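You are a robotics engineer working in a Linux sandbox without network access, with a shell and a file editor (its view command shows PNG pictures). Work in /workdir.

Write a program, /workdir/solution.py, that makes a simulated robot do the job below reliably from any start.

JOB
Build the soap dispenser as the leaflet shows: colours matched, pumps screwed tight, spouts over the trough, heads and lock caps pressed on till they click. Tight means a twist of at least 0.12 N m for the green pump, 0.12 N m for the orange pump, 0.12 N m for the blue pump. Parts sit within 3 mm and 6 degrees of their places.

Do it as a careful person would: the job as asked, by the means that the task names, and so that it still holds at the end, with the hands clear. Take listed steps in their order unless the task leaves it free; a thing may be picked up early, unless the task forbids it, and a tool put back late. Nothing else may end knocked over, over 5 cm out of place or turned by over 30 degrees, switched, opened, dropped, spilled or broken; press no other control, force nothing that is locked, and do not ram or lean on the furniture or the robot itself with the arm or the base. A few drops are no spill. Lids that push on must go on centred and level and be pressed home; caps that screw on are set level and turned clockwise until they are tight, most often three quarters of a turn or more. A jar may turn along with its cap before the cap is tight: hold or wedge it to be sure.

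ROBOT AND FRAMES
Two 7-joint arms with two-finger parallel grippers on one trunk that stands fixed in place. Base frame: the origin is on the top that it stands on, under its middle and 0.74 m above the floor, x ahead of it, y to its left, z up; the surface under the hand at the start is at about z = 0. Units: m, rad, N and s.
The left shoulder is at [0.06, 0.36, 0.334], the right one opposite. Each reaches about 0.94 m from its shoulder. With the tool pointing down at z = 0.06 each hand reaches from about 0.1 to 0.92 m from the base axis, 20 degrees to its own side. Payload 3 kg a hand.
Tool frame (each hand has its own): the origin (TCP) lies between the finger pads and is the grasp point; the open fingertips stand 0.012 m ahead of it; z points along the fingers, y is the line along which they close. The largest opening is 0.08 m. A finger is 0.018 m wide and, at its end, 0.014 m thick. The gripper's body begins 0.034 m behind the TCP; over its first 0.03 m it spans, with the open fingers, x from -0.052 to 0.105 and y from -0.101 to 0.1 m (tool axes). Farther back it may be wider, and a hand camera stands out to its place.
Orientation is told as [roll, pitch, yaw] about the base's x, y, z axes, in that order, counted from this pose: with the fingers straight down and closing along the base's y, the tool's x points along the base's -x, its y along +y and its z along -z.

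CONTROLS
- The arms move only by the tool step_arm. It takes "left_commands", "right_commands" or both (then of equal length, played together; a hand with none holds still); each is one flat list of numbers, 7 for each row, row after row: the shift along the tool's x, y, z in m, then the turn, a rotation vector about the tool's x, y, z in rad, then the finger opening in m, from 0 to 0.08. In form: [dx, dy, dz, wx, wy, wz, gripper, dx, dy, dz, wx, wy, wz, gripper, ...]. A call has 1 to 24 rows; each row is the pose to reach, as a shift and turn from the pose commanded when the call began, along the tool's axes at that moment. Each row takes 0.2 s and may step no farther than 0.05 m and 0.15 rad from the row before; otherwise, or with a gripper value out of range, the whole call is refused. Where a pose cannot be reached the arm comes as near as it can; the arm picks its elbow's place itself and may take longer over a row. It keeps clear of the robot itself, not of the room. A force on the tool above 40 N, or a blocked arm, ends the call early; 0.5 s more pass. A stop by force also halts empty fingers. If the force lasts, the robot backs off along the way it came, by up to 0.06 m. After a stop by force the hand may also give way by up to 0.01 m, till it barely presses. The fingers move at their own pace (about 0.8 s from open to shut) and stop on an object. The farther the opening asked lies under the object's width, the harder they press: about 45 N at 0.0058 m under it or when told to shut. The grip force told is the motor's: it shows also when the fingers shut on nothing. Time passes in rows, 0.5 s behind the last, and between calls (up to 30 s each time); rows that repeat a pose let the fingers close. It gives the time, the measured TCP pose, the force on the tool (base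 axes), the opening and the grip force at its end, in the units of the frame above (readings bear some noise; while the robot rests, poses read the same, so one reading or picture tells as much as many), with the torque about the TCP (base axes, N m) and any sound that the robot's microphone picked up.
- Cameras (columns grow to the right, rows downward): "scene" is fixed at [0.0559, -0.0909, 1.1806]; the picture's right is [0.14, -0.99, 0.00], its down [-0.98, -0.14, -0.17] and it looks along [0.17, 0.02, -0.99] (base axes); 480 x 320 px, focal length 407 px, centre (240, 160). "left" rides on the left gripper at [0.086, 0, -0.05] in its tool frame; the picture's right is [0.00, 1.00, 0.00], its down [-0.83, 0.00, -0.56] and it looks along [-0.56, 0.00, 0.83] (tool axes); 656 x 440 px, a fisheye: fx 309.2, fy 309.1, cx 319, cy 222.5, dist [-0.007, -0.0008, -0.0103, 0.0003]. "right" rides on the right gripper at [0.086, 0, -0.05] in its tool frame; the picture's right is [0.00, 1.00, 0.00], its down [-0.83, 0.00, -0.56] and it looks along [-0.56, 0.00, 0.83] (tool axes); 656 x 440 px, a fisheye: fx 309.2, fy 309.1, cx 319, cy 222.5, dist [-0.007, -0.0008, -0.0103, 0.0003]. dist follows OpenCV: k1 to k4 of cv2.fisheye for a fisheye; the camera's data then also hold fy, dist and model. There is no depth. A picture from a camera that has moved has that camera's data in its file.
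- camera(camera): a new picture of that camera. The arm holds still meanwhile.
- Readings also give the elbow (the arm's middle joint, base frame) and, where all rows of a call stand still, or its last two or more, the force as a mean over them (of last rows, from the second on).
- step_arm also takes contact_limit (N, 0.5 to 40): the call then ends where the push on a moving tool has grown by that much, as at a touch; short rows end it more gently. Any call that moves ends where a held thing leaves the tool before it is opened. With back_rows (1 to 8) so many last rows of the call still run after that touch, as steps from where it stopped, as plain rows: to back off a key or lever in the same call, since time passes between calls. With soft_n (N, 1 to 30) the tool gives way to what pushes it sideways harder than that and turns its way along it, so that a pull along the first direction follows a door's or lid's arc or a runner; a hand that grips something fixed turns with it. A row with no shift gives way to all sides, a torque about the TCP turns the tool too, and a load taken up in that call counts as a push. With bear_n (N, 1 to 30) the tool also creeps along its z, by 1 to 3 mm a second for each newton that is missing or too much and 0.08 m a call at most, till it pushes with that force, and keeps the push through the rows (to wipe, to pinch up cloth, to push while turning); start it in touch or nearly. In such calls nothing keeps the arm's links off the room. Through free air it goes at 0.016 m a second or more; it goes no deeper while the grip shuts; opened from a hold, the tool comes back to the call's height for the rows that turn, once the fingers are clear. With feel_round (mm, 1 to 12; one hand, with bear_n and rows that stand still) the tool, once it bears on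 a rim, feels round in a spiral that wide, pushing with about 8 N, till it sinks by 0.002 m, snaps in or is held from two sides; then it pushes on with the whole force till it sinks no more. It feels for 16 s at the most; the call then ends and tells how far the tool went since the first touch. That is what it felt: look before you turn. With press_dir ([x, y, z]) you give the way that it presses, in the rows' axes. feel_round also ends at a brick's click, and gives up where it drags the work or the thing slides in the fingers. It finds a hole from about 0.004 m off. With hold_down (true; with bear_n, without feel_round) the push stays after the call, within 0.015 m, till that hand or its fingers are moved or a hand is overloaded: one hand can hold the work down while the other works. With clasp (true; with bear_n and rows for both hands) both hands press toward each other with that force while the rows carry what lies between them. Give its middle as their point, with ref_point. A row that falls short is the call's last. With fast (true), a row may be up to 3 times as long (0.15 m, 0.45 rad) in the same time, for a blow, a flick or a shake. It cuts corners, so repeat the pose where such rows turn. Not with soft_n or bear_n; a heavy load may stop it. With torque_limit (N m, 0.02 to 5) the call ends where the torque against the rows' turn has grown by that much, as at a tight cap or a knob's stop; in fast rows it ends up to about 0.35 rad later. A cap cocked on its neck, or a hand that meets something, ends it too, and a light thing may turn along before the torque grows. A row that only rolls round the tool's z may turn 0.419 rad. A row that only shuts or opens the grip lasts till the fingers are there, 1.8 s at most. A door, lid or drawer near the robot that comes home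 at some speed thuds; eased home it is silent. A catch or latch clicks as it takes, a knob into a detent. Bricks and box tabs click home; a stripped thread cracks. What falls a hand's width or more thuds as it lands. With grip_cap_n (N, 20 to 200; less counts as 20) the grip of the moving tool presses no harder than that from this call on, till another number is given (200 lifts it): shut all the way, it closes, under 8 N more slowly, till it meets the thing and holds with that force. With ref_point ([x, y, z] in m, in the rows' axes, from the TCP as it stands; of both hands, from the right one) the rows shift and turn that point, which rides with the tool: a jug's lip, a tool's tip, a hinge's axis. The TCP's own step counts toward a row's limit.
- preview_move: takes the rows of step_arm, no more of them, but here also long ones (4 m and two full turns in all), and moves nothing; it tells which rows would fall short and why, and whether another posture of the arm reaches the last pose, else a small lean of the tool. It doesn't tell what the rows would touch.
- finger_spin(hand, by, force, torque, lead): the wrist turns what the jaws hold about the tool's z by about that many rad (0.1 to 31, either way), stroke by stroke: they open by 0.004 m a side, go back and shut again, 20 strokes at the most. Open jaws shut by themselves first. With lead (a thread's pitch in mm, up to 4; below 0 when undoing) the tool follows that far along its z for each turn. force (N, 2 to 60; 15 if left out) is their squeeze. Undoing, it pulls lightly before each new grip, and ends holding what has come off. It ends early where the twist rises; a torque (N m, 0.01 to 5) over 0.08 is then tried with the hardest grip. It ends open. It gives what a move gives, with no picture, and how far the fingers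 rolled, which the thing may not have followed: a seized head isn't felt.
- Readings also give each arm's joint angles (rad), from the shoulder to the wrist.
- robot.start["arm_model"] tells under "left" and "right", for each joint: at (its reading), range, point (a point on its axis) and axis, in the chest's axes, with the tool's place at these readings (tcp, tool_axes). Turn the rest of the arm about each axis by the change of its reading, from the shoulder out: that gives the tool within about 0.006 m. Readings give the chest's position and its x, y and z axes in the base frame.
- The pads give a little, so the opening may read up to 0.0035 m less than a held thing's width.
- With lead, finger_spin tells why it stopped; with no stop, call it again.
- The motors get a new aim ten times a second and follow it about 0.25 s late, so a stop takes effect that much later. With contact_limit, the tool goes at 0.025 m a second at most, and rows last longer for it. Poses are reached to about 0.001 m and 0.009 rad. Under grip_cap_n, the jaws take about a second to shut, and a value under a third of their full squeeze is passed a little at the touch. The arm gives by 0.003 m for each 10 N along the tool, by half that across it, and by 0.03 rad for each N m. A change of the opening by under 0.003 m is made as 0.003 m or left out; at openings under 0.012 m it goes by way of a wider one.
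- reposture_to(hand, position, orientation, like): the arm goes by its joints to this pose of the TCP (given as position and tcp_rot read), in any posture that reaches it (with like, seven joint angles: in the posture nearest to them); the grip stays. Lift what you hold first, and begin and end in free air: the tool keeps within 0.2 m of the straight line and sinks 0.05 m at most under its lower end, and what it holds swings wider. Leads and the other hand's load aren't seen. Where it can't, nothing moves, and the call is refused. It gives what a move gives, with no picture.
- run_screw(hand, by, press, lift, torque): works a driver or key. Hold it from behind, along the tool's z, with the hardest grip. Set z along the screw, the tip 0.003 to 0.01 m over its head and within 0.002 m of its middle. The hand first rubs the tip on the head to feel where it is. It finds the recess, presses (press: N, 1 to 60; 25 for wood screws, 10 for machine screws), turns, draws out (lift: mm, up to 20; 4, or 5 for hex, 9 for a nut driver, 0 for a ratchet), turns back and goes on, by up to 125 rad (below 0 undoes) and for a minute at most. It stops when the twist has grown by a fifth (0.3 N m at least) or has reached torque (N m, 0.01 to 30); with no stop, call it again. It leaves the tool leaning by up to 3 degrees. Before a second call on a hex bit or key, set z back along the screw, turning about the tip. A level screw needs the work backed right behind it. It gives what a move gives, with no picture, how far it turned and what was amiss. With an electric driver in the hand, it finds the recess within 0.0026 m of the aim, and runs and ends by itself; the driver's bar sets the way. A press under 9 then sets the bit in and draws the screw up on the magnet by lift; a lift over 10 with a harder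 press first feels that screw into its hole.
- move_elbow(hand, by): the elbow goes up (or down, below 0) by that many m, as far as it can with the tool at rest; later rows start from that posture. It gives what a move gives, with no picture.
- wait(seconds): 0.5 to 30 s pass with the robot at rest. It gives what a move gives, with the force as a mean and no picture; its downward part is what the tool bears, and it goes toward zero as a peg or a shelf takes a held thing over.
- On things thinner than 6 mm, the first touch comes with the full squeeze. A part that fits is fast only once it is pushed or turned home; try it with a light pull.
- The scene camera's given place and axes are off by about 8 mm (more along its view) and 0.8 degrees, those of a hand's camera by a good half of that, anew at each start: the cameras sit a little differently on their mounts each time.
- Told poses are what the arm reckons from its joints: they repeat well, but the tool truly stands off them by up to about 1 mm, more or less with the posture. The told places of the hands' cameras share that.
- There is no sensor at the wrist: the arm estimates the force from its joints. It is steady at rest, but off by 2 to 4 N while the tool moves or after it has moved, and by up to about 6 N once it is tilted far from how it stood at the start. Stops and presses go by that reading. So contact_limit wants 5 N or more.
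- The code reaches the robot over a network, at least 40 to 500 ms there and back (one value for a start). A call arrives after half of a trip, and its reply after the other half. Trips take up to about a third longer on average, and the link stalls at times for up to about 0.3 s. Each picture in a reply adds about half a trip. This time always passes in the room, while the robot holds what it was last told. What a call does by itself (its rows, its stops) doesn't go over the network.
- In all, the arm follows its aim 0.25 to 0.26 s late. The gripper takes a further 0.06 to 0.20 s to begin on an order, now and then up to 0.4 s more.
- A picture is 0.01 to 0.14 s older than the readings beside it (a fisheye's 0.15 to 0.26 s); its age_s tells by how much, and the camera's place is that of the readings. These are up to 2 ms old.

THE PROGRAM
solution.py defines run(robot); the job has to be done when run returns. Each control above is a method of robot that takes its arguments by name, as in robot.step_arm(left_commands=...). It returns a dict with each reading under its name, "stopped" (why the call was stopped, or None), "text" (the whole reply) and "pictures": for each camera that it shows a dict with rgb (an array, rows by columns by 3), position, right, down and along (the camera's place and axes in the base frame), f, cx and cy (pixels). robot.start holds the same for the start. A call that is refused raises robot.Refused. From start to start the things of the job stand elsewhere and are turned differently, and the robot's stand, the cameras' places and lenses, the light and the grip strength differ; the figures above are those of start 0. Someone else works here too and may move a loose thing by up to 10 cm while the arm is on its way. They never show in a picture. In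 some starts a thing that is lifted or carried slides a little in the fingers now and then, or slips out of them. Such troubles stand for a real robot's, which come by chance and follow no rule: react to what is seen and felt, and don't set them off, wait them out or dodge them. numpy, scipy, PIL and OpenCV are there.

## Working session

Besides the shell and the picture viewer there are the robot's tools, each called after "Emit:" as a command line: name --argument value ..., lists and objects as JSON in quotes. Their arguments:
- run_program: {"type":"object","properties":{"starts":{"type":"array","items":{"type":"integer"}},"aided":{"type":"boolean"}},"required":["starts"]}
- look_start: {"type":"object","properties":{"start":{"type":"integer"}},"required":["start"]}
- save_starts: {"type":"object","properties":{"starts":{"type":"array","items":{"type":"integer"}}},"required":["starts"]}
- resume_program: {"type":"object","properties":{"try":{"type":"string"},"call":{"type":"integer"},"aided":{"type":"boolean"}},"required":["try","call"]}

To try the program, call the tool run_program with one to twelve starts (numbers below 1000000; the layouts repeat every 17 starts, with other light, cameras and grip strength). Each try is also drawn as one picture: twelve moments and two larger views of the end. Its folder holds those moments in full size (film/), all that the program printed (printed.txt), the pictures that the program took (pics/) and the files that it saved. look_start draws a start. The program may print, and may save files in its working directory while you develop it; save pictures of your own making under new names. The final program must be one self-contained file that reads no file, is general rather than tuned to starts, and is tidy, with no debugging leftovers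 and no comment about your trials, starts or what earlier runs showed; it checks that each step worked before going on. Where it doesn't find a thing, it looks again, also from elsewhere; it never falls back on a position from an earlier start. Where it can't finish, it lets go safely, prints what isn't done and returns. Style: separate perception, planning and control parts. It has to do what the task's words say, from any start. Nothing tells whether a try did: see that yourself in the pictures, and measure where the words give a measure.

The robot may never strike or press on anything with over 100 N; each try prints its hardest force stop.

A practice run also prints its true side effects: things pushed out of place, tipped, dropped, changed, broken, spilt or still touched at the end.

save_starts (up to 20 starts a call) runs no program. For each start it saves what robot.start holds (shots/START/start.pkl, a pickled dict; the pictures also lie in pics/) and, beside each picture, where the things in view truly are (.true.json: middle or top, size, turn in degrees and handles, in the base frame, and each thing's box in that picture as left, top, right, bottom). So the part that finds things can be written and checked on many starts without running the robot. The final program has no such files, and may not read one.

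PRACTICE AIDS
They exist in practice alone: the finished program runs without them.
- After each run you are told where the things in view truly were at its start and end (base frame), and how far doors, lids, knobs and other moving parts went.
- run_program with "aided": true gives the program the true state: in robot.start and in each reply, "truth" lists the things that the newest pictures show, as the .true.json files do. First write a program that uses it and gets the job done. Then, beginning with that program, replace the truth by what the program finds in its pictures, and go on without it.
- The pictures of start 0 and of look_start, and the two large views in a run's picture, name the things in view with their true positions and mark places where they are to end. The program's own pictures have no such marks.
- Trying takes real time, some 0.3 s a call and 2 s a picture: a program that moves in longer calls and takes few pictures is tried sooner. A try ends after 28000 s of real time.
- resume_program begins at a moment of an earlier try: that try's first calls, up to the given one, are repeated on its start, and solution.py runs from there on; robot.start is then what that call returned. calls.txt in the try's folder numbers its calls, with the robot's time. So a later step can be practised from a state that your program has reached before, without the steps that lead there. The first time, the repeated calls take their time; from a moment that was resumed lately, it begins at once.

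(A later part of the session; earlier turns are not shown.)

```bash
cd /workdir && cat src/a_geom.py src/b_shape.py src/c_arm.py src/d_kit.py
```

```text
"""Builds the three-bottle soap dispenser of the leaflet with two arms and their hand cameras.

Parts of the program: geometry, shapes of the kit, perception, planning, control, and the job itself.
All lengths are in metres, all poses are 4 x 4 matrices in the base frame unless said otherwise.
"""
import copy
import functools
import itertools
import math
from dataclasses import dataclass, field, replace

import cv2
import numpy as np
from scipy import ndimage
from scipy.sparse import csgraph
from scipy.spatial.transform import Rotation

HANDS = ("left", "right")
OTHER = {"left": "right", "right": "left"}
COLOURS = ("green", "orange", "blue")
MM = 0.001
RANDOM = np.random.default_rng(0)


# ======================================================================================
# Geometry
# ======================================================================================

def pose(shift=(0, 0, 0), turn=(0, 0, 0)):
    """Pose from a shift and a rotation vector."""
    matrix = np.eye(4)
    matrix[:3, :3] = cv2.Rodrigues(np.array(turn, float))[0]
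    matrix[:3, 3] = shift
    return matrix


def planar(x=0.0, y=0.0, z=0.0, yaw=0.0):
    return pose((x, y, z), (0, 0, yaw))


def inverse(matrix):
    result = np.eye(4)
    result[:3, :3] = matrix[:3, :3].T
    result[:3, 3] = -matrix[:3, :3].T @ matrix[:3, 3]
    return result


def apply(matrix, points):
    return np.asarray(points) @ matrix[:3, :3].T + matrix[:3, 3]


def shifted(matrix, shift):
    result = matrix.copy()
    result[:3, 3] += shift
    return result


def raised(matrix, height):
    return shifted(matrix, (0, 0, height))


def turn_of(matrix):
    return Rotation.from_matrix(matrix[:3, :3]).as_rotvec()


def yaw_of(matrix):
    return math.atan2(matrix[1, 0], matrix[0, 0])


def tilt_of(matrix):
    return math.acos(min(1.0, matrix[2, 2]))


def wrap(angle, period=2 * math.pi):
    return (angle + period / 2) % period - period / 2


def distance(a, b):
    return float(np.linalg.norm(a[:3, 3] - b[:3, 3]))


def angle_between(a, b):
    return math.acos(max(-1.0, min(1.0, (np.sum(a[:3, :3] * b[:3, :3]) - 1) / 2)))


def between(a, b, shares):
    """The poses that lie the given shares of the straight way from a to b."""
    turn, shift = turn_of(inverse(a) @ b), b[:3, 3] - a[:3, 3]
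    return [shifted(a @ pose(turn=share * turn), share * shift) for share in shares]


def spread(x=0.0, y=0.0, z=0.0, roll=0.0, pitch=0.0, yaw=0.0):
    """How far a pose may be off, in millimetres and degrees."""
    return np.r_[MM * np.array([x, y, z]), np.radians([roll, pitch, yaw])]


def unit(vectors):
    return vectors / (np.linalg.norm(vectors, axis=-1, keepdims=True) + 1e-12)


TOOL_DOWN = pose(turn=(0, math.pi, 0))


class Boxes:
    """A batch of oriented boxes."""

    def __init__(self, poses, halves):
        self.poses = np.asarray(poses, float)
        self.halves = np.broadcast_to(halves, self.poses.shape[:-2] + (3,))

    @classmethod
    def spanning(cls, spans):
        """Boxes along the axes, each given by its ranges in x, y and z."""
        spans = np.array(spans, float).reshape(-1, 3, 2)
        poses = np.tile(np.eye(4), (len(spans), 1, 1))
        poses[:, :3, 3] = spans.mean(2)
        return cls(poses, np.ptp(spans, axis=2) / 2)

    @classmethod
    def joined(cls, batches):
        return cls(np.concatenate([batch.poses for batch in batches]),
                   np.concatenate([batch.halves for batch in batches]))

    def __getitem__(self, index):
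        return Boxes(self.poses[index], self.halves[index])

    def at(self, poses):
        """The boxes carried to a pose, or to each of many."""
        return Boxes(poses[..., None, :, :] @ self.poses, self.halves)

    def grown(self, margin):
        return Boxes(self.poses, self.halves + margin)

    def corners(self):
        local = np.array(list(itertools.product((-1, 1), repeat=3))) * self.halves[:, None]
        return local @ self.poses[:, :3, :3].swapaxes(1, 2) + self.poses[:, None, :3, 3]

    def bounds(self):
        reach = (np.abs(self.poses[..., :3, :3]) @ self.halves[..., None])[..., 0]
        return self.poses[..., :3, 3] - reach, self.poses[..., :3, 3] + reach

    def gaps_to_points(self, points):
        """Distance of each point from each box; the boxes are on the last axis."""
        local = (points[..., None, :, :] - self.poses[..., None, :3, 3]) @ self.poses[..., :3, :3]
        return np.linalg.norm(np.maximum(np.abs(local) - self.halves[..., None, :], 0), axis=-1).swapaxes(-1, -2)

    def gaps_to(self, others, enough):
        """Least gap between each of these boxes and the others, by separating axes; capped at enough."""
        mine = Boxes(self.poses.reshape(-1, 4, 4), self.halves.reshape(-1, 3))
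        (low, high), (other_low, other_high) = mine.bounds(), others.bounds()
        near = np.flatnonzero(np.all((other_low < high.max(0) + enough) & (other_high > low.min(0) - enough), 1))
        i, j = np.nonzero(np.all((other_low[near] < high[:, None] + enough)
                                 & (other_high[near] > low[:, None] - enough), 2))
        a, b = mine[i], others[near[j]]
        axes_a, axes_b = a.poses[:, :3, :3], b.poses[:, :3, :3]
        crossed = np.cross(axes_a[..., None], axes_b[:, :, None], axis=1).reshape(-1, 3, 9)
        axes = unit(np.concatenate([axes_a, axes_b, crossed], 2).swapaxes(1, 2))
        apart = (np.abs(axes @ (b.poses[:, :3, 3:] - a.poses[:, :3, 3:]))
                 - np.abs(axes @ axes_a) @ a.halves[..., None] - np.abs(axes @ axes_b) @ b.halves[..., None])[..., 0]
        gaps = np.full(len(low), enough, float)
        np.minimum.at(gaps, i, np.where(np.linalg.norm(axes, axis=2) > 0.5, apart, -1).max(1, initial=-1))
        return gaps.reshape(self.poses.shape[:-2])

    def depths(self, eye, rays):
        """How far each ray runs from the eye to the first box, and whether it comes in through a top face."""
        axes = self.poses[:, :3, :3]
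        start = np.einsum("bij,bi->bj", axes, eye - self.poses[:, :3, 3])[:, :, None]
        pace = 1 / (axes.swapaxes(1, 2) @ rays.T + 1e-12)
        middle, half = -start * pace, self.halves[:, :, None] * np.abs(pace)
        enter = middle - half
        near = enter.max(1)
        return near, (middle + half).min(1), enter[:, 2] >= near


class Shape:
    """A rigid thing of boxes and upright cylinders, with the edges that show in a picture. Built in millimetres."""

    def __init__(self, spacing=2.0):
        self.spacing = spacing * MM
        self.spans = []
        self.cylinders = []
        self.holes = []
        self.plain = []
        self.points = np.zeros((0, 3))
        self.tangents = np.zeros((0, 3))

    def _add(self, points, tangents):
        self.points = np.vstack([self.points, points])
        self.tangents = np.vstack([self.tangents, tangents])

    def line(self, a, b):
        a, b = MM * np.array(a), MM * np.array(b)
        count = max(3, round(np.linalg.norm(b - a) / self.spacing))
        share = (np.arange(count)[:, None] + 1) / (count + 1)
        self._add(a + share * (b - a), np.tile(unit(b - a), (count, 1)))

    def circle(self, x, y, z, radius):
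        count = max(16, round(2 * math.pi * radius * MM / self.spacing))
        angles = np.arange(count) * 2 * math.pi / count
        cos, sin, zero = np.cos(angles), np.sin(angles), np.zeros(count)
        self._add(MM * np.c_[x + radius * cos, y + radius * sin, zero + z], np.c_[-sin, cos, zero])

    def rectangle(self, x, y, z, length, width):
        corners = [(x + i * length / 2, y + j * width / 2, z) for i, j in ((1, 1), (-1, 1), (-1, -1), (1, -1))]
        for a, b in zip(corners, corners[1:] + corners[:1]):
            self.line(a, b)
        return corners

    def solid(self, x, y, low, high, length, width):
        self.spans.append(MM * np.array([(x - length / 2, x + length / 2), (y - width / 2, y + width / 2), (low, high)]))
        return self

    def box(self, x, y, low, high, length, width):
        for a, b in zip(self.rectangle(x, y, low, length, width), self.rectangle(x, y, high, length, width)):
            self.line(a, b)
        return self.solid(x, y, low, high, length, width)

    def frame(self, x, y, low, high, length, width, wall):
        """Four walls round an opening of the given length and width."""
        for side in (-1, 1):
            self.solid(x + side * (length + wall) / 2, y, low, high, wall, width + 2 * wall)
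            self.solid(x, y + side * (width + wall) / 2, low, high, length, wall)
        self.rectangle(x, y, high, length, width)
        self.rectangle(x, y, high, length + 2 * wall, width + 2 * wall)
        return self

    def cylinder(self, x, y, low, high, radius, foot=True, plain=False):
        """An upright cylinder; a plain one does not have the colour of the thing."""
        self.cylinders.append(MM * np.array([x, y, radius, low, high]))
        self.plain.append(plain)
        for z in (low, high)[not foot:]:
            self.circle(x, y, z, radius)
        return self

    def hole(self, x, y, low, high, radius):
        self.holes.append(MM * np.array([x, y, radius, low]))
        self.circle(x, y, high, radius)
        return self

    def boxes(self):
        return Boxes.spanning(self.spans)

    def hull(self):
        """Boxes that cover the whole thing."""
        return Boxes.spanning(self.spans + [((x - r, x + r), (y - r, y + r), (low, high))
                                            for x, y, r, low, high in self.cylinders])

    def outline(self):
        """One box round the whole thing."""
        low, high = self.hull.bounds()
        return Boxes.spanning(np.c_[low.min(0), high.max(0)])

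    def edges(self, eye):
        """Edge points and their tangents as seen from eye, the flanks of the cylinders included."""
        points, tangents = [self.points], [self.tangents]
        for x, y, radius, low, high in self.cylinders:
            away = math.hypot(eye[0] - x, eye[1] - y)
            if away > 1.3 * radius:
                count = max(1, round((high - low) / self.spacing))
                heights = low + (np.arange(count) + 0.5) * (high - low) / count
                for side in (-1, 1):
                    angle = math.atan2(eye[1] - y, eye[0] - x) + side * math.acos(radius / away)
                    foot = (x + radius * math.cos(angle), y + radius * math.sin(angle))
                    points.append(np.c_[np.tile(foot, (count, 1)), heights])
                    tangents.append(np.tile((0.0, 0.0, 1.0), (count, 1)))
        return np.vstack(points), np.vstack(tangents)

    def cast(self, eye, rays):
        """Depth of the first surface that each ray meets, whether it faces up and whether it has the thing's colour."""
        def within_circle(x, y, radius):
            dx, dy = eye[0] - x, eye[1] - y
            a = rays[:, 0] ** 2 + rays[:, 1] ** 2 + 1e-12
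            b = dx * rays[:, 0] + dy * rays[:, 1]
            square = b * b - a * (dx * dx + dy * dy - radius * radius)
            root = np.sqrt(np.maximum(square, 0))
            return np.where(square > 0, (-b - root) / a, np.inf), np.where(square > 0, (-b + root) / a, -np.inf)

        def at_height(z):
            return (z - eye[2]) / (rays[:, 2] + 1e-12)

        crossings = [self.boxes.depths(eye, rays)]
        for x, y, radius, low, high in self.cylinders:
            enter, leave = within_circle(x, y, radius)
            first, last = np.sort([at_height(low), at_height(high)], axis=0)
            crossings.append((np.maximum(enter, first), np.minimum(leave, last), first >= enter))
        near, far, on_top = (np.vstack(column) for column in zip(*crossings))
        for x, y, radius, low in self.holes:
            enter, leave = within_circle(x, y, radius)
            leave = np.minimum(leave, np.where(at_height(low) > 0, at_height(low), np.inf))
            inside = (enter < near) & (near < leave)
            near, on_top = np.where(inside, leave, near), on_top & ~inside
        near = np.where((near < far) & (near > 0), near, np.inf)
        first, each = near.argmin(0), np.arange(len(rays))
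        hit = np.isfinite(near[first, each])
        return near[first, each], hit & on_top[first, each], hit & ~np.array([False] * len(self.spans) + self.plain)[first]
# ======================================================================================
# Arm kinematics
# ======================================================================================

class Arm:
    """Kinematics of one seven-joint arm. Postures are arrays whose last axis holds the joint angles."""

    OFFSETS = (0, 0, 0, 0.0825, -0.0825, 0, 0.088)
    LENGTHS = (0.333, 0, 0.316, 0, 0.384, 0, 0)
    TWISTS = (0, -1, 1, 1, -1, 1, 1)
    READING_RANGE = np.array([(-2.862, -1.728, -2.862, 0.105, -2.862, -0.576, -3.647),
                              (2.862, 1.728, 2.862, 3.037, 2.862, 3.124, 2.077)])
    TOOL = planar(z=0.207, yaw=0.75 * math.pi)
    ZERO = np.array([0, 0, 0, 0, 0, math.pi, math.pi / 4])

    def __init__(self, hand):
        self.hand = hand
        self.side = 1 if hand == "left" else -1
        self.base = planar(0.06, 0.36 * self.side, 0.001)
        self.signs = np.array([-self.side, 1, -self.side, -1, -self.side, -1, -self.side])
        self.low, self.high = np.sort(self.from_readings(self.READING_RANGE), axis=0)
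        self.links = [pose((a, 0, 0), (twist * math.pi / 2, 0, 0)) @ planar(z=d)
                      for a, d, twist in zip(self.OFFSETS, self.LENGTHS, self.TWISTS)]

    def from_readings(self, readings):
        return self.signs * readings + self.ZERO

    def to_readings(self, posture):
        return self.signs * (posture - self.ZERO)

    def _joint(self, index, angles):
        turn = np.zeros(np.shape(angles) + (4, 4))
        turn[..., 0, 0] = turn[..., 1, 1] = np.cos(angles)
        turn[..., 1, 0] = np.sin(angles)
        turn[..., 0, 1] = -turn[..., 1, 0]
        turn[..., 2, 2] = turn[..., 3, 3] = 1
        return self.links[index] @ turn

    def frames(self, postures):
        """Poses of the base, the seven links and the tool."""
        frames = [np.broadcast_to(self.base, postures.shape[:-1] + (4, 4))]
        for index in range(7):
            frames.append(frames[-1] @ self._joint(index, postures[..., index]))
        return np.stack(frames + [frames[-1] @ self.TOOL], -3)

    def tool(self, postures):
        return self.frames(postures)[..., -1, :, :]

    def slack(self, postures):
        """Distance of the joints from their nearest limit."""
        return np.minimum(postures - self.low, self.high - postures).min(-1)

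    def postures(self, tool, samples=120):
        """A spread of all postures that reach the tool pose, in closed form for each angle of the last joint."""
        q7 = np.linspace(self.low[6], self.high[6], samples)
        wrist = inverse(self.base) @ tool @ inverse(self.TOOL) @ np.linalg.inv(self._joint(6, q7))
< truncated lines 355-360 >
...                 - math.atan2(offset, upper) - math.atan2(offset, lower))
            across = offset - offset * np.cos(q4) - upper * np.sin(q4)
            along = -lower + offset * np.sin(q4) - upper * np.cos(q4)
            spread = np.arccos(along / np.hypot(shoulder[:, 0], shoulder[:, 1]))
        found = []
        for sign in (-1, 1):
            q6 = (np.arctan2(shoulder[:, 0], shoulder[:, 1]) + sign * spread) % (2 * math.pi)
            forward = shoulder[:, 0] * np.cos(q6) - shoulder[:, 1] * np.sin(q6)
            q5 = np.arctan2(shoulder[:, 2] / across, forward / across)
            forearm = self._joint(3, q4) @ self._joint(4, q5) @ self._joint(5, q6)
            turn = wrist[:, :3, :3] @ forearm[:, :3, :3].transpose(0, 2, 1)
            for flip in (-1, 1):
                q1 = np.arctan2(flip * turn[:, 1, 2], flip * turn[:, 0, 2])
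                q2 = flip * np.arccos(np.clip(turn[:, 2, 2], -1, 1))
                q3 = np.arctan2(flip * turn[:, 2, 1], -flip * turn[:, 2, 0])
                found.append(np.c_[q1, q2, q3, q4, q5, q6, q7])
        found = np.vstack(found)
        return found[self.slack(found) > 0]

    def jacobian(self, frames):
        axes, points = frames[..., 1:8, :3, 2], frames[..., 1:8, :3, 3]
        swing = np.cross(axes, frames[..., 8:, :3, 3] - points)
        return np.concatenate([swing, axes], -1).swapaxes(-1, -2)

    def agility(self, frames):
        """The Jacobian's least singular value. Where it is small, the force that the arm reckons is far off."""
        return np.linalg.svd(self.jacobian(frames), compute_uv=False)[..., -1]

    def follow(self, postures, tool):
        """The nearest postures that reach a tool pose close by, and which of them got there."""
        for _ in range(5):
            frames = self.frames(postures)
            now = frames[..., -1, :, :]
            error = np.concatenate([tool[:3, 3] - now[..., :3, 3],
                                    np.cross(now[..., :3, :3], tool[:3, :3], axis=-2).sum(-1) / 2], -1)
            if np.abs(error).max() < 1e-5:
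                break
            jacobian = self.jacobian(frames)
            square = jacobian @ jacobian.swapaxes(-1, -2) + 1e-5 * np.eye(6)
            postures = postures + (jacobian.swapaxes(-1, -2) @ np.linalg.solve(square, error[..., None]))[..., 0]
        return postures, np.abs(error).max(-1) < 1e-3


ARMS = {hand: Arm(hand) for hand in HANDS}
# ======================================================================================
# The kit: shapes, grips and seats
# ======================================================================================

FINGER_AHEAD = 0.012
FINGER_HALF_WIDTH = 0.009
WIDEST = 0.08
TILTS = np.radians([0, 12, -12, 24, -24, 36, -36, 47, -47])
ROUGH = 4.0

GRIPPER_BODY = Boxes.spanning(MM * np.array([
    ((-22, 22), (-103, 102), (-110, -34)), ((-32, 32), (-45, 45), (-126, -90)), ((-52, -20), (-17, 17), (-80, -45)),
    ((20, 85), (-8, 8), (-95, -62)), ((-22, 22), (-90, -40), (-145, -100))]))
CAMERA_BODY = Boxes.spanning(MM * np.array([((-26, 8.6), (-17, 17), (-25.5, -2))])).at(pose((0.086, 0, -0.05), (0, -0.594, 0)))
PALM = Boxes.joined([GRIPPER_BODY, CAMERA_BODY])


def fingers(opening):
    """Boxes round the two fingers in the tool's frame, from the tips to the knuckles."""
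    steps = ((9, 0, 14.5, -7, 12), (10, 0, 20, -16, -7), (11, 0, 27, -34, -16))
    return Boxes.spanning([((-half * MM, half * MM), (side * (opening / 2 + inner * MM), side * (opening / 2 + outer * MM)),
                            (back * MM, front * MM)) for side in (-1, 1) for half, inner, outer, back, front in steps])


@dataclass(eq=False)
class Grip:
    """A way to hold a part."""
    tool: np.ndarray    # the tool's pose in the part's frame
    width: float        # between the pads
    cost: float
    drag: float         # the hand comes down that far to one side, and the closing fingers draw the part over

    @property
    def rough(self):
        """Good enough to bring the part out into the open, but not to fit it."""
        return self.cost >= ROUGH

    @property
    def open(self):
        return min(WIDEST, max(self.width + 2 * abs(self.drag) + 0.01, 0.014))


def grips(tips, width, yaws, cost=0.0, xs=(0,), y=0.0, drags=(0,)):
    """Grips from above at each tilt, with the lowest corner of the fingers at the height tips. In mm and degrees."""
    def height(tilt):
        return tips * MM + FINGER_AHEAD * math.cos(tilt) + FINGER_HALF_WIDTH * abs(math.sin(tilt))

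    return [Grip(planar(x * MM, y * MM, height(tilt), math.radians(yaw)) @ TOOL_DOWN @ pose(turn=(0, tilt, 0)),
                 width * MM, cost + 1.5 * abs(tilt), drag * MM) for x in xs for drag in drags for yaw in yaws for tilt in TILTS]


def edge_grips(cost, tilts, x=0.0, z=16.3, rolls=(0,)):
    """Grips on a plate that may lie flat, reaching just past its middle: across its length, or rolled, across its height."""
    for tilt, roll in itertools.product(np.radians(tilts), np.radians(rolls)):
        tool = pose((x * MM, 0, z * MM), (0, roll, 0)) @ planar(yaw=math.pi / 2) @ TOOL_DOWN @ pose(turn=(0, tilt, 0))
        reach = FINGER_AHEAD * abs(tool[1, 2]) + FINGER_HALF_WIDTH * abs(tool[1, 0])
        yield Grip(shifted(tool, (0, np.sign(tool[1, 2]) * (MM - reach), 0)), (32 if roll else 44) * MM, cost, 0.0)


@dataclass(eq=False)
class Kind:
    """What is known of a kind of thing beforehand."""
    name: str
    shape: Shape
    turns: int = 2           # it looks the same after this share of a full turn
    grips: tuple = ()
    entry: float = 0.0       # how far it goes down into or over its seat
    proud: float = 0.0       # how far it stands over its seat before it is pressed or screwed home
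    fall: float = 0.0        # how far over its seat it may be let go
    give: tuple = (0, 0, 3)  # how it may move between the fingers, as for spread
    lift: float = 0.004      # how far it has to rise to come free of where it is kept
    level: float = 0.0       # height in mm at which its outline from above is sought
    sure: float = 0.45       # support from which its fit is believed
    matte: bool = True       # its upward faces are brighter than its walls
    tint: str = "grey"       # of a thing without a colour of its own
    rests: tuple = (np.eye(4),)   # ways in which it may rest, over a point of the table
    twins: tuple = (0.0,)    # turns after which its outline from above may be mistaken for itself

    @property
    def fine_grips(self):
        return [grip for grip in self.grips if not grip.rough]

    @property
    def symmetries(self):
        return [planar(yaw=2 * math.pi * step / self.turns) for step in range(self.turns)]


BAYS = dict(zip(COLOURS, (-66, 0, 66)))
POSTS = (-113, 113)
DECK, FLOOR, POCKET_Y, SLOT_Y, RECESS_Y = 8.5, 10.2, 26.8, -9.5, -36.6
SHOULDER, BAR_THICKNESS = 82.3, 6.0
ROUND = 24
CLUTTER = 0.11      # height of the things that anybody may have moved


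def resting(height, roll=0):
    return pose((0, 0, height * MM), (math.radians(roll), 0, 0))


def stand_shape():
    shape = Shape(4.0).box(0, 0, 0, DECK, 253, 121.2).frame(0, RECESS_Y, DECK, 13.9, 193.2, 34.6, 2.2)
    for x in BAYS.values():
        shape.frame(x, POCKET_Y, DECK, 29.6, 47.6, 47.6, 3.1).frame(x, SLOT_Y, DECK, 19.5, 45.5, 5, 3.3)
    for x in POSTS:
        shape.cylinder(x, POCKET_Y, DECK, 106.6, 3.6, foot=False, plain=True)
    return shape


def bar_shape():
    shape = Shape(3.0).box(0, 0, 0, 6.7, 248.4, 46.3)
    for x, radius in [(x, 12.9) for x in BAYS.values()] + [(x, 4.4) for x in POSTS]:
        shape.hole(x, 0, -50, 6.7, radius)
    return shape


STAND = Kind("stand", stand_shape(), turns=1, level=6, twins=(0, math.pi))
FLAT = resting(2, 90)
RIGHTING = [*edge_grips(2.2, [57], z=24.5), *edge_grips(2.2, [-39], z=28.5)]     # they can stand a flat plate up
FETCHING = [grip for x, z, rolls in ((0, 16, [0]), (0, 7, [0]), (0, 26, [0]), (0, 16.3, [90]), (13, 16.3, [90]), (-13, 16.3, [90]))
            for tilts, cost in (([90, -90], ROUGH), ([70, -70, 110, -110], ROUGH + 0.5)) for grip in edge_grips(cost, tilts, x, z, rolls)]
PLATE = Kind("name plate", Shape(1.5).box(0, 0, 0.3, 32.3, 43.4, 4), entry=0.0107, fall=0.004, give=(3, 0, 4, 0, 5), lift=0.008,
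             level=27, rests=(resting(0), FLAT),
             grips=grips(17.5, 4, [0]) + grips(22.8, 4, [0], 0.8) + grips(17.5, 4, [0], 1, xs=(-14, 14)) + grips(22.8, 44, [90], 2)
             + RIGHTING + FETCHING)
TROUGH = Kind("trough", Shape(3.0).frame(0, 0, 0, 16.9, 184.6, 26.5, 2.85).solid(0, 0, 0, 2, 185, 27), entry=0.005,
              give=(3, 0, 4, 0, 4, 0.3), level=9,
              grips=grips(5.2, 2.7, [0, 180], y=-14.65) + grips(5.2, 2.7, [0, 180], 1, xs=(-45, 45), y=-14.65)
              + grips(5.2, 2.7, [90], 2, xs=(-93.65, 93.65)) + grips(3, 32, [0], ROUGH, xs=(0, -45, 45, -80, 80)))
BOTTLE = Kind("bottle", Shape().box(0, 0, 0.7, 81.5, 44.6, 44.6).cylinder(0, 0, 81.5, 102, 11.6).hole(0, 0, 10, 102, 8.7),
              turns=4, entry=0.0208, level=42, rests=(resting(0), resting(22.7, 90)), twins=(0, 0.5, -0.5),
              grips=grips(70, 46, [0]) + grips(85, 23.2, [0, 22, 45, 68], ROUGH))
BAR = Kind("lock bar", bar_shape(), entry=0.0202, fall=0.0065, give=(3, 0, 4, 0, 5, 0.3), level=3, rests=(resting(0), resting(12)),
           grips=grips(-5, 46, [0]) + grips(1, 46, [0], 0.8) + grips(-4, 46, [0], ROUGH, xs=(0, -45, 45), drags=(0, -13, 13))
           + grips(1, 46, [0], ROUGH + 1, xs=(0, -45, 45), drags=(0, -13, 13)))
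CAP = Kind("lock cap", Shape(1.2).cylinder(0, 0, 0, 15.4, 9.45).cylinder(0, 0, 15.4, 19.1, 6.6, foot=False, plain=True),
           turns=ROUND, entry=0.0105, proud=0.002, level=18, sure=0.6, matte=False,
           grips=grips(3, 19, [0]) + grips(8, 19, [0], ROUGH) + grips(6, 19, [0], ROUGH + 0.5, drags=(-25, 25)))
PUMP = Kind("pump", Shape(1.5).cylinder(0, 0, 0, 19, 16).cylinder(0, 0, 19, 25, 7.3)
            .cylinder(0, 0, 25, 36.5, 3.5, plain=True).cylinder(0, 0, -66, 0, 2.6, plain=True),
            turns=ROUND, entry=0.08, proud=0.0065, lift=0.068, level=9, rests=(resting(90),), grips=grips(3, 32, [0]))
NODDING = resting(5, 20)
HEAD = Kind("pump head", Shape(1.5).cylinder(0, 0, 0, 14, 10.3).cylinder(0, 0, 14, 19.5, 11.5)
            .box(0, -30.5, 13.2, 19.3, 6.6, 41), turns=1, entry=0.0115, proud=0.005, give=(0, 0, 2, 0, 0, 6), lift=0.01, level=15,
            rests=(resting(0), resting(8), NODDING),
            grips=grips(3, 23, [90, -90]) + grips(9, 23, [90, -90], 0.6) + grips(6, 23, [65, 115, -65, -115], 1.2)
            + grips(9, 62.5, [0, 180], ROUGH, y=-19.75) + grips(9, 6.6, [90, -90], ROUGH + 0.5, y=-30)
            + grips(6, 23, [90, -90], ROUGH + 0.5, drags=(-23, 23)))

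HOLDER_SLOTS = [planar(x, 0, 0.006) for x in (-0.07, 0, 0.07)]
HOLDER = Kind("plate holder", Shape(3.0).box(0, 0, 0, 13, 201, 40), level=9, tint="wood")
RACK = Kind("pump rack", Shape(3.0).box(0, 0, 82, 90, 210, 52).box(0, 0, 0, 7, 210, 72)
            .solid(-101, 0, 7, 82, 8, 52).solid(101, 0, 7, 82, 8, 52), level=45, tint="wood")
CRADLE = Kind("bar rest", Shape().solid(0, 0, 0, 6, 200, 30).solid(-93, 0, 0, 12, 14, 72).solid(93, 0, 0, 12, 14, 72))
BOARD = Kind("head board", Shape(3.0).box(0, 0, 0, 8, 200, 40).solid(-70, 0, 8, 16, 6, 6).solid(0, 0, 8, 16, 6, 6)
             .solid(70, 0, 8, 16, 6, 6), level=6, tint="wood")
LEAFLET = Kind("leaflet", Shape(8.0).box(0, 153, -1, 0, 420, 306).solid(0, 158, -100, -8, 410, 286), turns=1, matte=False,
               rests=(resting(0, 62),))


@dataclass(eq=False)
class Thing:
    """One thing on the table, what it rests on, and for a part of the kit its seat in the stand's frame."""
    kind: Kind
    colour: str = ""
    seat: np.ndarray = None
    pose: np.ndarray = None
    on: "Thing" = None
    in_hand: bool = False
    askew: bool = False                         # it has fallen, and may lie any way
    fast: bool = False                          # pressed home or screwed tight
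    failed: set = field(default_factory=set)    # the hands and grips with which it could not be taken

    def __str__(self):
        return f"{self.colour} {self.kind.name}".strip()

    @property
    def seated(self):
        return self.on is not None and self.on.kind is STAND

    @property
    def tint(self):
        return self.colour or self.kind.tint

    @property
    def loose(self):
        return self.pose is not None and not self.seated and not self.in_hand

    @property
    def done(self):
        return self.seated and (self.fast or not self.kind.proud)

    @property
    def hull(self):
        return self.kind.shape.hull.at(self.pose)


def alike(part, place):
    return [place @ turn for turn in part.kind.symmetries]


def kit():
    """The parts in the leaflet's order."""
    def part(kind, x, y, z, colour=""):
        return Thing(kind, colour, planar(x * MM, y * MM, z * MM))

    def one_in_each_bay(kind, y, z):
        return [part(kind, x, y, z, colour) for colour, x in BAYS.items()]

    bar_top = FLOOR + SHOULDER + BAR_THICKNESS
    return (one_in_each_bay(PLATE, SLOT_Y, FLOOR) + [part(TROUGH, 0, RECESS_Y, FLOOR)]
            + one_in_each_bay(BOTTLE, POCKET_Y, FLOOR) + [part(BAR, 0, POCKET_Y, FLOOR + SHOULDER)]
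            + [part(CAP, x, POCKET_Y, bar_top + 0.3) for x in POSTS]
            + one_in_each_bay(PUMP, POCKET_Y, bar_top + 1.8) + one_in_each_bay(HEAD, POCKET_Y, bar_top + 28.5))


class World:
    """Everything that is known about the table, the things on it and the two arms."""

    def __init__(self):
        self.parts = kit()
        self.fixtures = [Thing(kind) for kind in (STAND, LEAFLET, RACK, HOLDER, BOARD, CRADLE)]
        self.stand, self.leaflet, self.rack, self.holder, self.board, self.cradle = self.fixtures
        self.table = None
        self.room = None
        self.postures = {}

    @property
    def things(self):
        return [thing for thing in self.fixtures + self.parts if thing.pose is not None and not thing.in_hand]

    def besides(self, *things):
        return [thing for thing in self.things if thing not in things]

    @property
    def seated(self):
        return [part for part in self.parts if part.seated]

    def of_kind(self, kind):
        return [thing for thing in self.fixtures + self.parts if thing.kind is kind]

    def part(self, kind, colour=""):
        return next(part for part in self.of_kind(kind) if part.colour == colour)

    def goal(self, part, like=None):
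        """The part's pose in its seat; of those that look the same, the one nearest to the given pose."""
        goals = alike(part, self.stand.pose @ part.seat)
        return goals[0] if like is None else min(goals, key=lambda goal: angle_between(goal, like))

    def move(self, thing, place):
        """Moves a thing, and with it whatever rests on it."""
        for rider in self.parts:
            if rider.on is thing and thing.pose is not None:
                rider.pose = place @ inverse(thing.pose) @ rider.pose
        thing.pose = place
```

```bash
cd /workdir && cat src/e_view.py
```

```text
# ======================================================================================
# Perception: pictures and the fit of shapes to their edges
# ======================================================================================

# Logarithms of red and of blue over green, counted from those of the table top.
TINTS = {"table": (0, 0), "green": (-0.22, -0.35), "orange": (0.52, -0.66), "blue": (-0.34, 0.4),
         "wood": (0.26, -0.16), "grey": (0.11, 0.09)}
CLASSES = [*TINTS, "glare", "known"]


def likeness(tints, name):
    """From 0 to 1: how much nearer the tints lie to the named one than to any other."""
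    away = {key: np.hypot(tints[..., 0] - red, tints[..., 1] - blue) for key, (red, blue) in TINTS.items()}
    own = away.pop(name)
    other = np.min(list(away.values()), 0)
    return np.clip(0.5 + (other - own) / (other + own), 0, 1)


@dataclass
class Camera:
    """What is learnt about a hand camera: its pose in the tool's frame and the tint in which it shows the table."""
    mount: np.ndarray
    table_tint: np.ndarray


class View:
    """One picture of a hand camera, with the state of the robot and the boxes round its load at that moment."""

    def __init__(self, picture, tool, opening, camera, balls, load=None):
        self.size = np.array(picture["rgb"].shape[1::-1])
        self.focal = np.array([picture["f"], picture.get("fy", picture["f"])])
        self.centre = np.array([picture["cx"], picture["cy"]])
        self.distortion = picture["dist"]
        self.tool, self.camera, self.balls = tool, camera, balls
        self.hand = Boxes.joined([fingers(opening).grown(1.5 * MM), PALM[:1]])
        self.loaded_hand = Boxes.joined([self.hand, load.grown(MM)]) if load else self.hand
        rgb = picture["rgb"].astype(np.float32) + 4
        self.image = cv2.GaussianBlur(16 * np.sqrt(rgb), (0, 0), 0.6)
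        logs = np.log(cv2.GaussianBlur(rgb, (0, 0), 0.8))
        self.raw_tint = logs[..., ::2] - logs[..., 1:2]
        usual = cv2.medianBlur(cv2.cvtColor(picture["rgb"], cv2.COLOR_RGB2GRAY), 71)
        usual = np.log(np.maximum(usual, np.percentile(usual, 75), dtype=np.float32) + 4)
        self.glare = np.clip((logs[..., 1] - usual - 0.15) / 0.15, 0, 1)

    @property
    def pose(self):
        return self.tool @ self.camera.mount

    def likeness(self, pixels, name):
        """From 0 to 1: how well the pixels agree with a colour. Glare washes out any colour."""
        return np.maximum(likeness(sample(self.raw_tint, pixels) - self.camera.table_tint, name), 0.6 * sample(self.glare, pixels))

    def pixels(self, rays):
        """Where directions in the camera's frame lie in the fisheye picture."""
        radius = np.hypot(rays[..., 0], rays[..., 1]) + 1e-12
        angle = np.arctan2(radius, rays[..., 2])
        bent = angle * np.polyval([*self.distortion[::-1], 1], np.minimum(angle, 1.3) ** 2)
        return rays[..., :2] * (bent / radius)[..., None] * self.focal + self.centre

    def project(self, points):
        return self.pixels(apply(inverse(self.pose), points))

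    def within(self, pixels, border=4):
        return ((np.linalg.norm(pixels - self.centre, axis=-1) < 1.03 * self.focal[0] - border)
                & np.all((pixels > border) & (pixels < self.size - 1 - border), -1))

    def hidden(self, points, scenery=(), of_load=False):
        """Which points lie behind the robot or behind one of the things."""
        eye = self.pose[:3, 3]
        rays, depth = unit(points - eye), np.linalg.norm(points - eye, axis=1)
        near, far, _ = (self.hand if of_load else self.loaded_hand).at(self.tool).depths(eye, rays)
        hidden = np.any((near < far) & (near > 0) & (near < depth), 0)
        centres, radii = self.balls[:, :3] - eye, self.balls[:, 3]
        along = rays @ centres.T
        hidden |= np.any((along > radii) & (along < depth[:, None]) & (np.sum(centres ** 2, 1) - along ** 2 < radii ** 2), 1)
        for thing in scenery:
            near, far, _ = thing.kind.shape.outline.at(thing.pose).depths(eye, rays)
            crossing = np.flatnonzero((near[0] < np.minimum(far[0], depth)) & ~hidden)
            if len(crossing):
                local = inverse(thing.pose)
                first = thing.kind.shape.cast(apply(local, eye), rays[crossing] @ local[:3, :3].T)[0]
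                hidden[crossing] = first < depth[crossing] - 1.5 * MM
        return hidden

    def clear(self):
        """Mask of the pixels that show the room and not the robot or the rim of the lens."""
        pixels = 4.0 * np.stack(np.meshgrid(*map(np.arange, self.size // 4)), -1) + 1.5
        bent = (pixels - self.centre) / self.focal
        angle = np.linalg.norm(bent, axis=-1, keepdims=True)
        rays = np.concatenate([unit(bent) * np.sin(angle), np.cos(angle)], -1)
        clear = self.within(pixels) & ~self.hidden(apply(self.pose, 3 * rays.reshape(-1, 3))).reshape(pixels.shape[:2])
        return cv2.resize(ndimage.binary_erosion(clear).astype(np.float32), tuple(self.size))

    def classes(self):
        """Each clear pixel's share in each of the tints, from 0 to 255."""
        tints = self.raw_tint - self.camera.table_tint
        shares = {name: likeness(tints, name) for name in TINTS}
        shares["glare"] = shares["table"] * self.glare
        shares["table"] -= shares["glare"]
        shares["known"] = np.zeros_like(self.glare)
        shares = np.stack([shares[name] for name in CLASSES], -1)
        return (255 * self.clear[..., None] * shares / shares.sum(-1, keepdims=True)).astype(np.uint8)


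def sample(image, pixels):
    flat = pixels.reshape(-1, 2).astype(np.float32)
    rows = np.resize(flat, (len(flat) // 1024 + 1, 1024, 2))
    values = cv2.remap(image, rows, None, cv2.INTER_LINEAR).reshape((-1,) + image.shape[2:])
    return values[:len(flat)].reshape(pixels.shape[:-1] + image.shape[2:])


class EdgeScan:
    """The picture's contrast across each visible edge point of a thing, over a range of pixels to both sides."""

    STEP = 0.5
    FAINT = 1.5

    def __init__(self, thing, place, view, scenery, reach):
        self.view = view
        shape, pixel = thing.kind.shape, 1 / view.focal[0]
        to_camera = inverse(view.pose) @ place
        eye = inverse(to_camera)[:3, 3]
        points, tangents = shape.edges(eye)
        depth, rays = np.linalg.norm(points - eye, axis=1), unit(points - eye)
        across = np.cross(rays, tangents)
        shown = (np.linalg.norm(across, axis=1) > 0.25) & view.within(view.pixels(apply(to_camera, points)))
        across = unit(across)
        depths, upward, coloured = np.swapaxes([shape.cast(eye, rays + side * pixel * across) for side in (1, -1)], 0, 1)
        outline = np.isinf(depths).any(0)
        beyond = np.minimum(depths, 9) - depth
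        slant = 2 * MM + 0.012 * np.sqrt(depth)
        shown &= (beyond.min(0) > -slant) & (np.abs(beyond).min(0) < slant)
        shown &= (upward[0] != upward[1]) | (coloured[0] != coloured[1]) | (np.abs(beyond[0] - beyond[1]) > slant)
        for side in (-1, 1):
            beside = points[shown] + side * 2 * pixel * (across * depth[:, None])[shown]
            shown[shown] = ~view.hidden(apply(place, beside), scenery, thing.in_hand)
        brighter = np.where(upward[0] != upward[1], upward[0] - upward[1], np.sign(beyond[1] - beyond[0]) * upward[0])
        brighter = (brighter * thing.kind.matte * ~outline * coloured.all(0))[shown, None]

        self.points = apply(place, points[shown])
        self.pull = (across / (depth * pixel)[:, None])[shown] @ place[:3, :3].T
        steps = np.arange(-math.ceil(reach) - 3, math.ceil(reach) + 3.1, self.STEP)
        self.offsets = steps[4:-4]
        rays, across = (vectors[shown] @ to_camera[:3, :3].T for vectors in (rays, across))
        lines = rays[:, None] + pixel * steps[:, None] * across[:, None]
        along = pixel * np.cross(across, rays)[:, None]
        profile = np.mean([sample(view.image, view.pixels(lines + shift * along)) for shift in (-1.5, 0, 1.5)], 0)
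        slope = profile[:, 5:-3] - profile[:, 3:-5]
        self.contrast = np.where(brighter != 0, np.maximum(0, slope.sum(2) * brighter / math.sqrt(3)),
                                 np.linalg.norm(slope, axis=2))
        self.trust = np.ones_like(self.contrast)
        if thing.colour:
            alike = view.likeness(view.pixels(lines), thing.colour)
            for seen, wanted in zip((alike[:, 8:], alike[:, :-8]), coloured[:, shown, None]):
                self.trust *= np.where(wanted, 0.05 + 0.95 * seen, 1 - 0.8 * seen)

    def jacobian(self, pivot):
        """Pixels that each edge point moves across its edge for a small shift and turn in the pivot's frame."""
        points, pull = apply(inverse(pivot), self.points), self.pull @ pivot[:3, :3]
        return np.c_[pull, np.cross(points, pull)]

    def score(self, moves, blur):
        """Contrast under the edges for each column of moves."""
        soft = self.trust * np.sqrt(np.maximum(self.contrast - self.FAINT, 0))
        soft = ndimage.gaussian_filter1d(soft, blur / self.STEP, axis=1)
        index = np.clip(np.round((moves - self.offsets[0]) / self.STEP).astype(int), 0, len(self.offsets) - 1)
        return np.take_along_axis(soft, index, 1).sum(0)

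    def peaks(self, expected, window):
        """Offset of the likeliest edge near the expected one at each point, and its weight."""
        before, here, after = self.contrast[:, :-2], self.contrast[:, 1:-1], self.contrast[:, 2:]
        nearness = np.exp(-0.5 * ((self.offsets[1:-1] - expected[:, None]) / window) ** 2)
        merit = (here >= after) & (here > before) & (here > self.FAINT)
        merit = merit * np.minimum(here, 15 + 0.2 * here) * nearness * self.trust[:, 1:-1]
        best, each = merit.argmax(1), np.arange(len(merit))
        a, b, c = before[each, best], here[each, best], after[each, best]
        offset = self.offsets[1 + best] + 0.5 * self.STEP * (a - c) / np.minimum(a - 2 * b + c, -1e-6)
        return offset, np.minimum(b / 8, 1) * self.trust[each, 1 + best] * (merit[each, best] > 0)


@dataclass
class Fit:
    pose: np.ndarray
    support: float   # share of the visible edge points that lie on an edge of the pictures
    count: int       # number of visible edge points

    @property
    def weight(self):
        """The support, less where it rests on few points."""
        return self.support * self.count / (self.count + 70)


def settle(scans, jacobian, move, drift, window):
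    """Robust least squares for the move (in units of its spread) that lays the edges on those of the pictures."""
    cuts = np.cumsum([len(scan.points) for scan in scans])[:-1]
    found = [scan.peaks(expected, window) for scan, expected in zip(scans, np.split(jacobian @ move, cuts))]
    offsets, strength = (np.concatenate(column) for column in zip(*found))
    for _ in range(6):
        weights = strength / (1 + ((offsets - jacobian @ move) / (0.15 + 0.25 * window)) ** 2)
        weighted = jacobian.T * weights
        move = np.linalg.solve(weighted @ jacobian + np.eye(len(move)), weighted @ offsets - drift)
    return move, (strength > 0.15) & (np.abs(offsets - jacobian @ move) < 0.9)


def search(scans, jacobians, reach):
    """The move (in units of its spread) with the most contrast under the edges: at random, then axis by axis."""
    def best_of(moves, blur):
        scores = sum(scan.score(jacobian @ moves, max(0.7, blur)) for scan, jacobian in zip(scans, jacobians))
        return moves[:, np.argmax(scores - 0.15 * np.sum(moves ** 2, 0))]

    trials = np.c_[np.zeros(6), np.random.default_rng(0).normal(size=(6, 1200))]
    move = best_of(trials, reach / 15)
    move = best_of(move[:, None] + 0.3 * trials, reach / 40)
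    for axis in (0, 1, 2, 3, 4, 5) * 2:
        moves = np.tile(move[:, None], 122)
        moves[axis, 1:] = np.linspace(-3, 3, 121)
        move = best_of(moves, 0.7)
    return move


def support_of(agreed, pulls):
    """The share of edge points that agree, where those that fix the thing lengthwise count as much as those across."""
    weights = unit(pulls)[:, :2] ** 2
    shares = (agreed @ weights + 3 * agreed.mean()) / (weights.sum(0) + 3)
    return float(np.sqrt(shares.prod()))


def scan_group(thing, place, riders, views, scenery, reach):
    """Edge scans of a thing at the place and of the things that ride on it."""
    group = [replace(thing, pose=place)] + [replace(rider, pose=place @ inverse(thing.pose) @ rider.pose) for rider in riders]
    return [EdgeScan(member, member.pose, view, [other for other in [*scenery, *group] if other is not member], reach)
            for member in group for view in views]


def fit(thing, guess, views, play, scenery=(), pivot=None, riders=()):
    """Pose of a thing near the guess that best explains the views. The play is told in the pivot's frame."""
    pivot = guess if pivot is None else pivot
    drift, place = np.zeros(6), guess
    for stage, window in enumerate((2.0, 1.6, 1.1)):
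        scans = scan_group(thing, place, riders, views, scenery, 4)
        jacobians = [scan.jacobian(pivot) * play for scan in scans]
        jacobian, move = np.vstack(jacobians), np.zeros(6)
        if len(jacobian) < 12:
            return Fit(guess, 0.0, 0)
        reach = min(60, 2.8 * np.linalg.norm(jacobian, axis=1).max())
        if stage == 0 and reach > 4:
            scans = scan_group(thing, place, riders, views, scenery, reach)
            move = search(scans, jacobians, reach)
        move, agreed = settle(scans, jacobian, move, drift, window)
        drift += move
        place = pivot @ pose(*np.split(drift * play, 2)) @ inverse(pivot) @ guess
    return Fit(place, support_of(agreed, np.vstack([scan.pull for scan in scans]) @ pivot[:3, :3]), len(agreed))


def calibrate(thing, guess, views, scenery):
    """The true mount of the views' camera, found together with the pose of a thing that they all show."""
    camera = views[0].camera
    play = np.r_[spread(6, 6, 1.5, 0.3, 0.3, 2), spread(5, 5, 10, 0.7, 0.7, 0.7)]
    told, drift, place = camera.mount, np.zeros(12), guess
    alone = [fit(thing, guess, [view], spread(6, 6, 7, 0.7, 0.7, 1.5), scenery) for view in views]
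    for stage, window in enumerate((3.0, 2.2, 1.6, 1.1, 1.1)):
        scans = [EdgeScan(thing, place, view, scenery, 30 if stage == 0 else 5) for view in views]
        jacobians = [np.c_[scan.jacobian(guess), -scan.jacobian(scan.view.pose)] * play for scan in scans]
        jacobian, move = np.vstack(jacobians), np.zeros(12)
        if stage == 0:
            steps = [inverse(guess) @ found.pose for found in alone]
            seen = np.concatenate([scan.jacobian(guess) @ np.r_[step[:3, 3], turn_of(step)] for scan, step in zip(scans, steps)])
            for _ in range(8):
                weighted = jacobian.T / (1 + (seen - jacobian @ move) ** 2)
                move = np.linalg.solve(weighted @ jacobian + np.eye(12), weighted @ seen)
        move, agreed = settle(scans, jacobian, move, drift, window)
        drift += move
        steps = np.split(drift * play, 4)
        place = guess @ pose(*steps[:2])
        camera.mount = told @ pose(*steps[2:])
    mount, camera.mount = camera.mount, told
    return Fit(place, float(agreed.mean()), len(agreed)), mount
```

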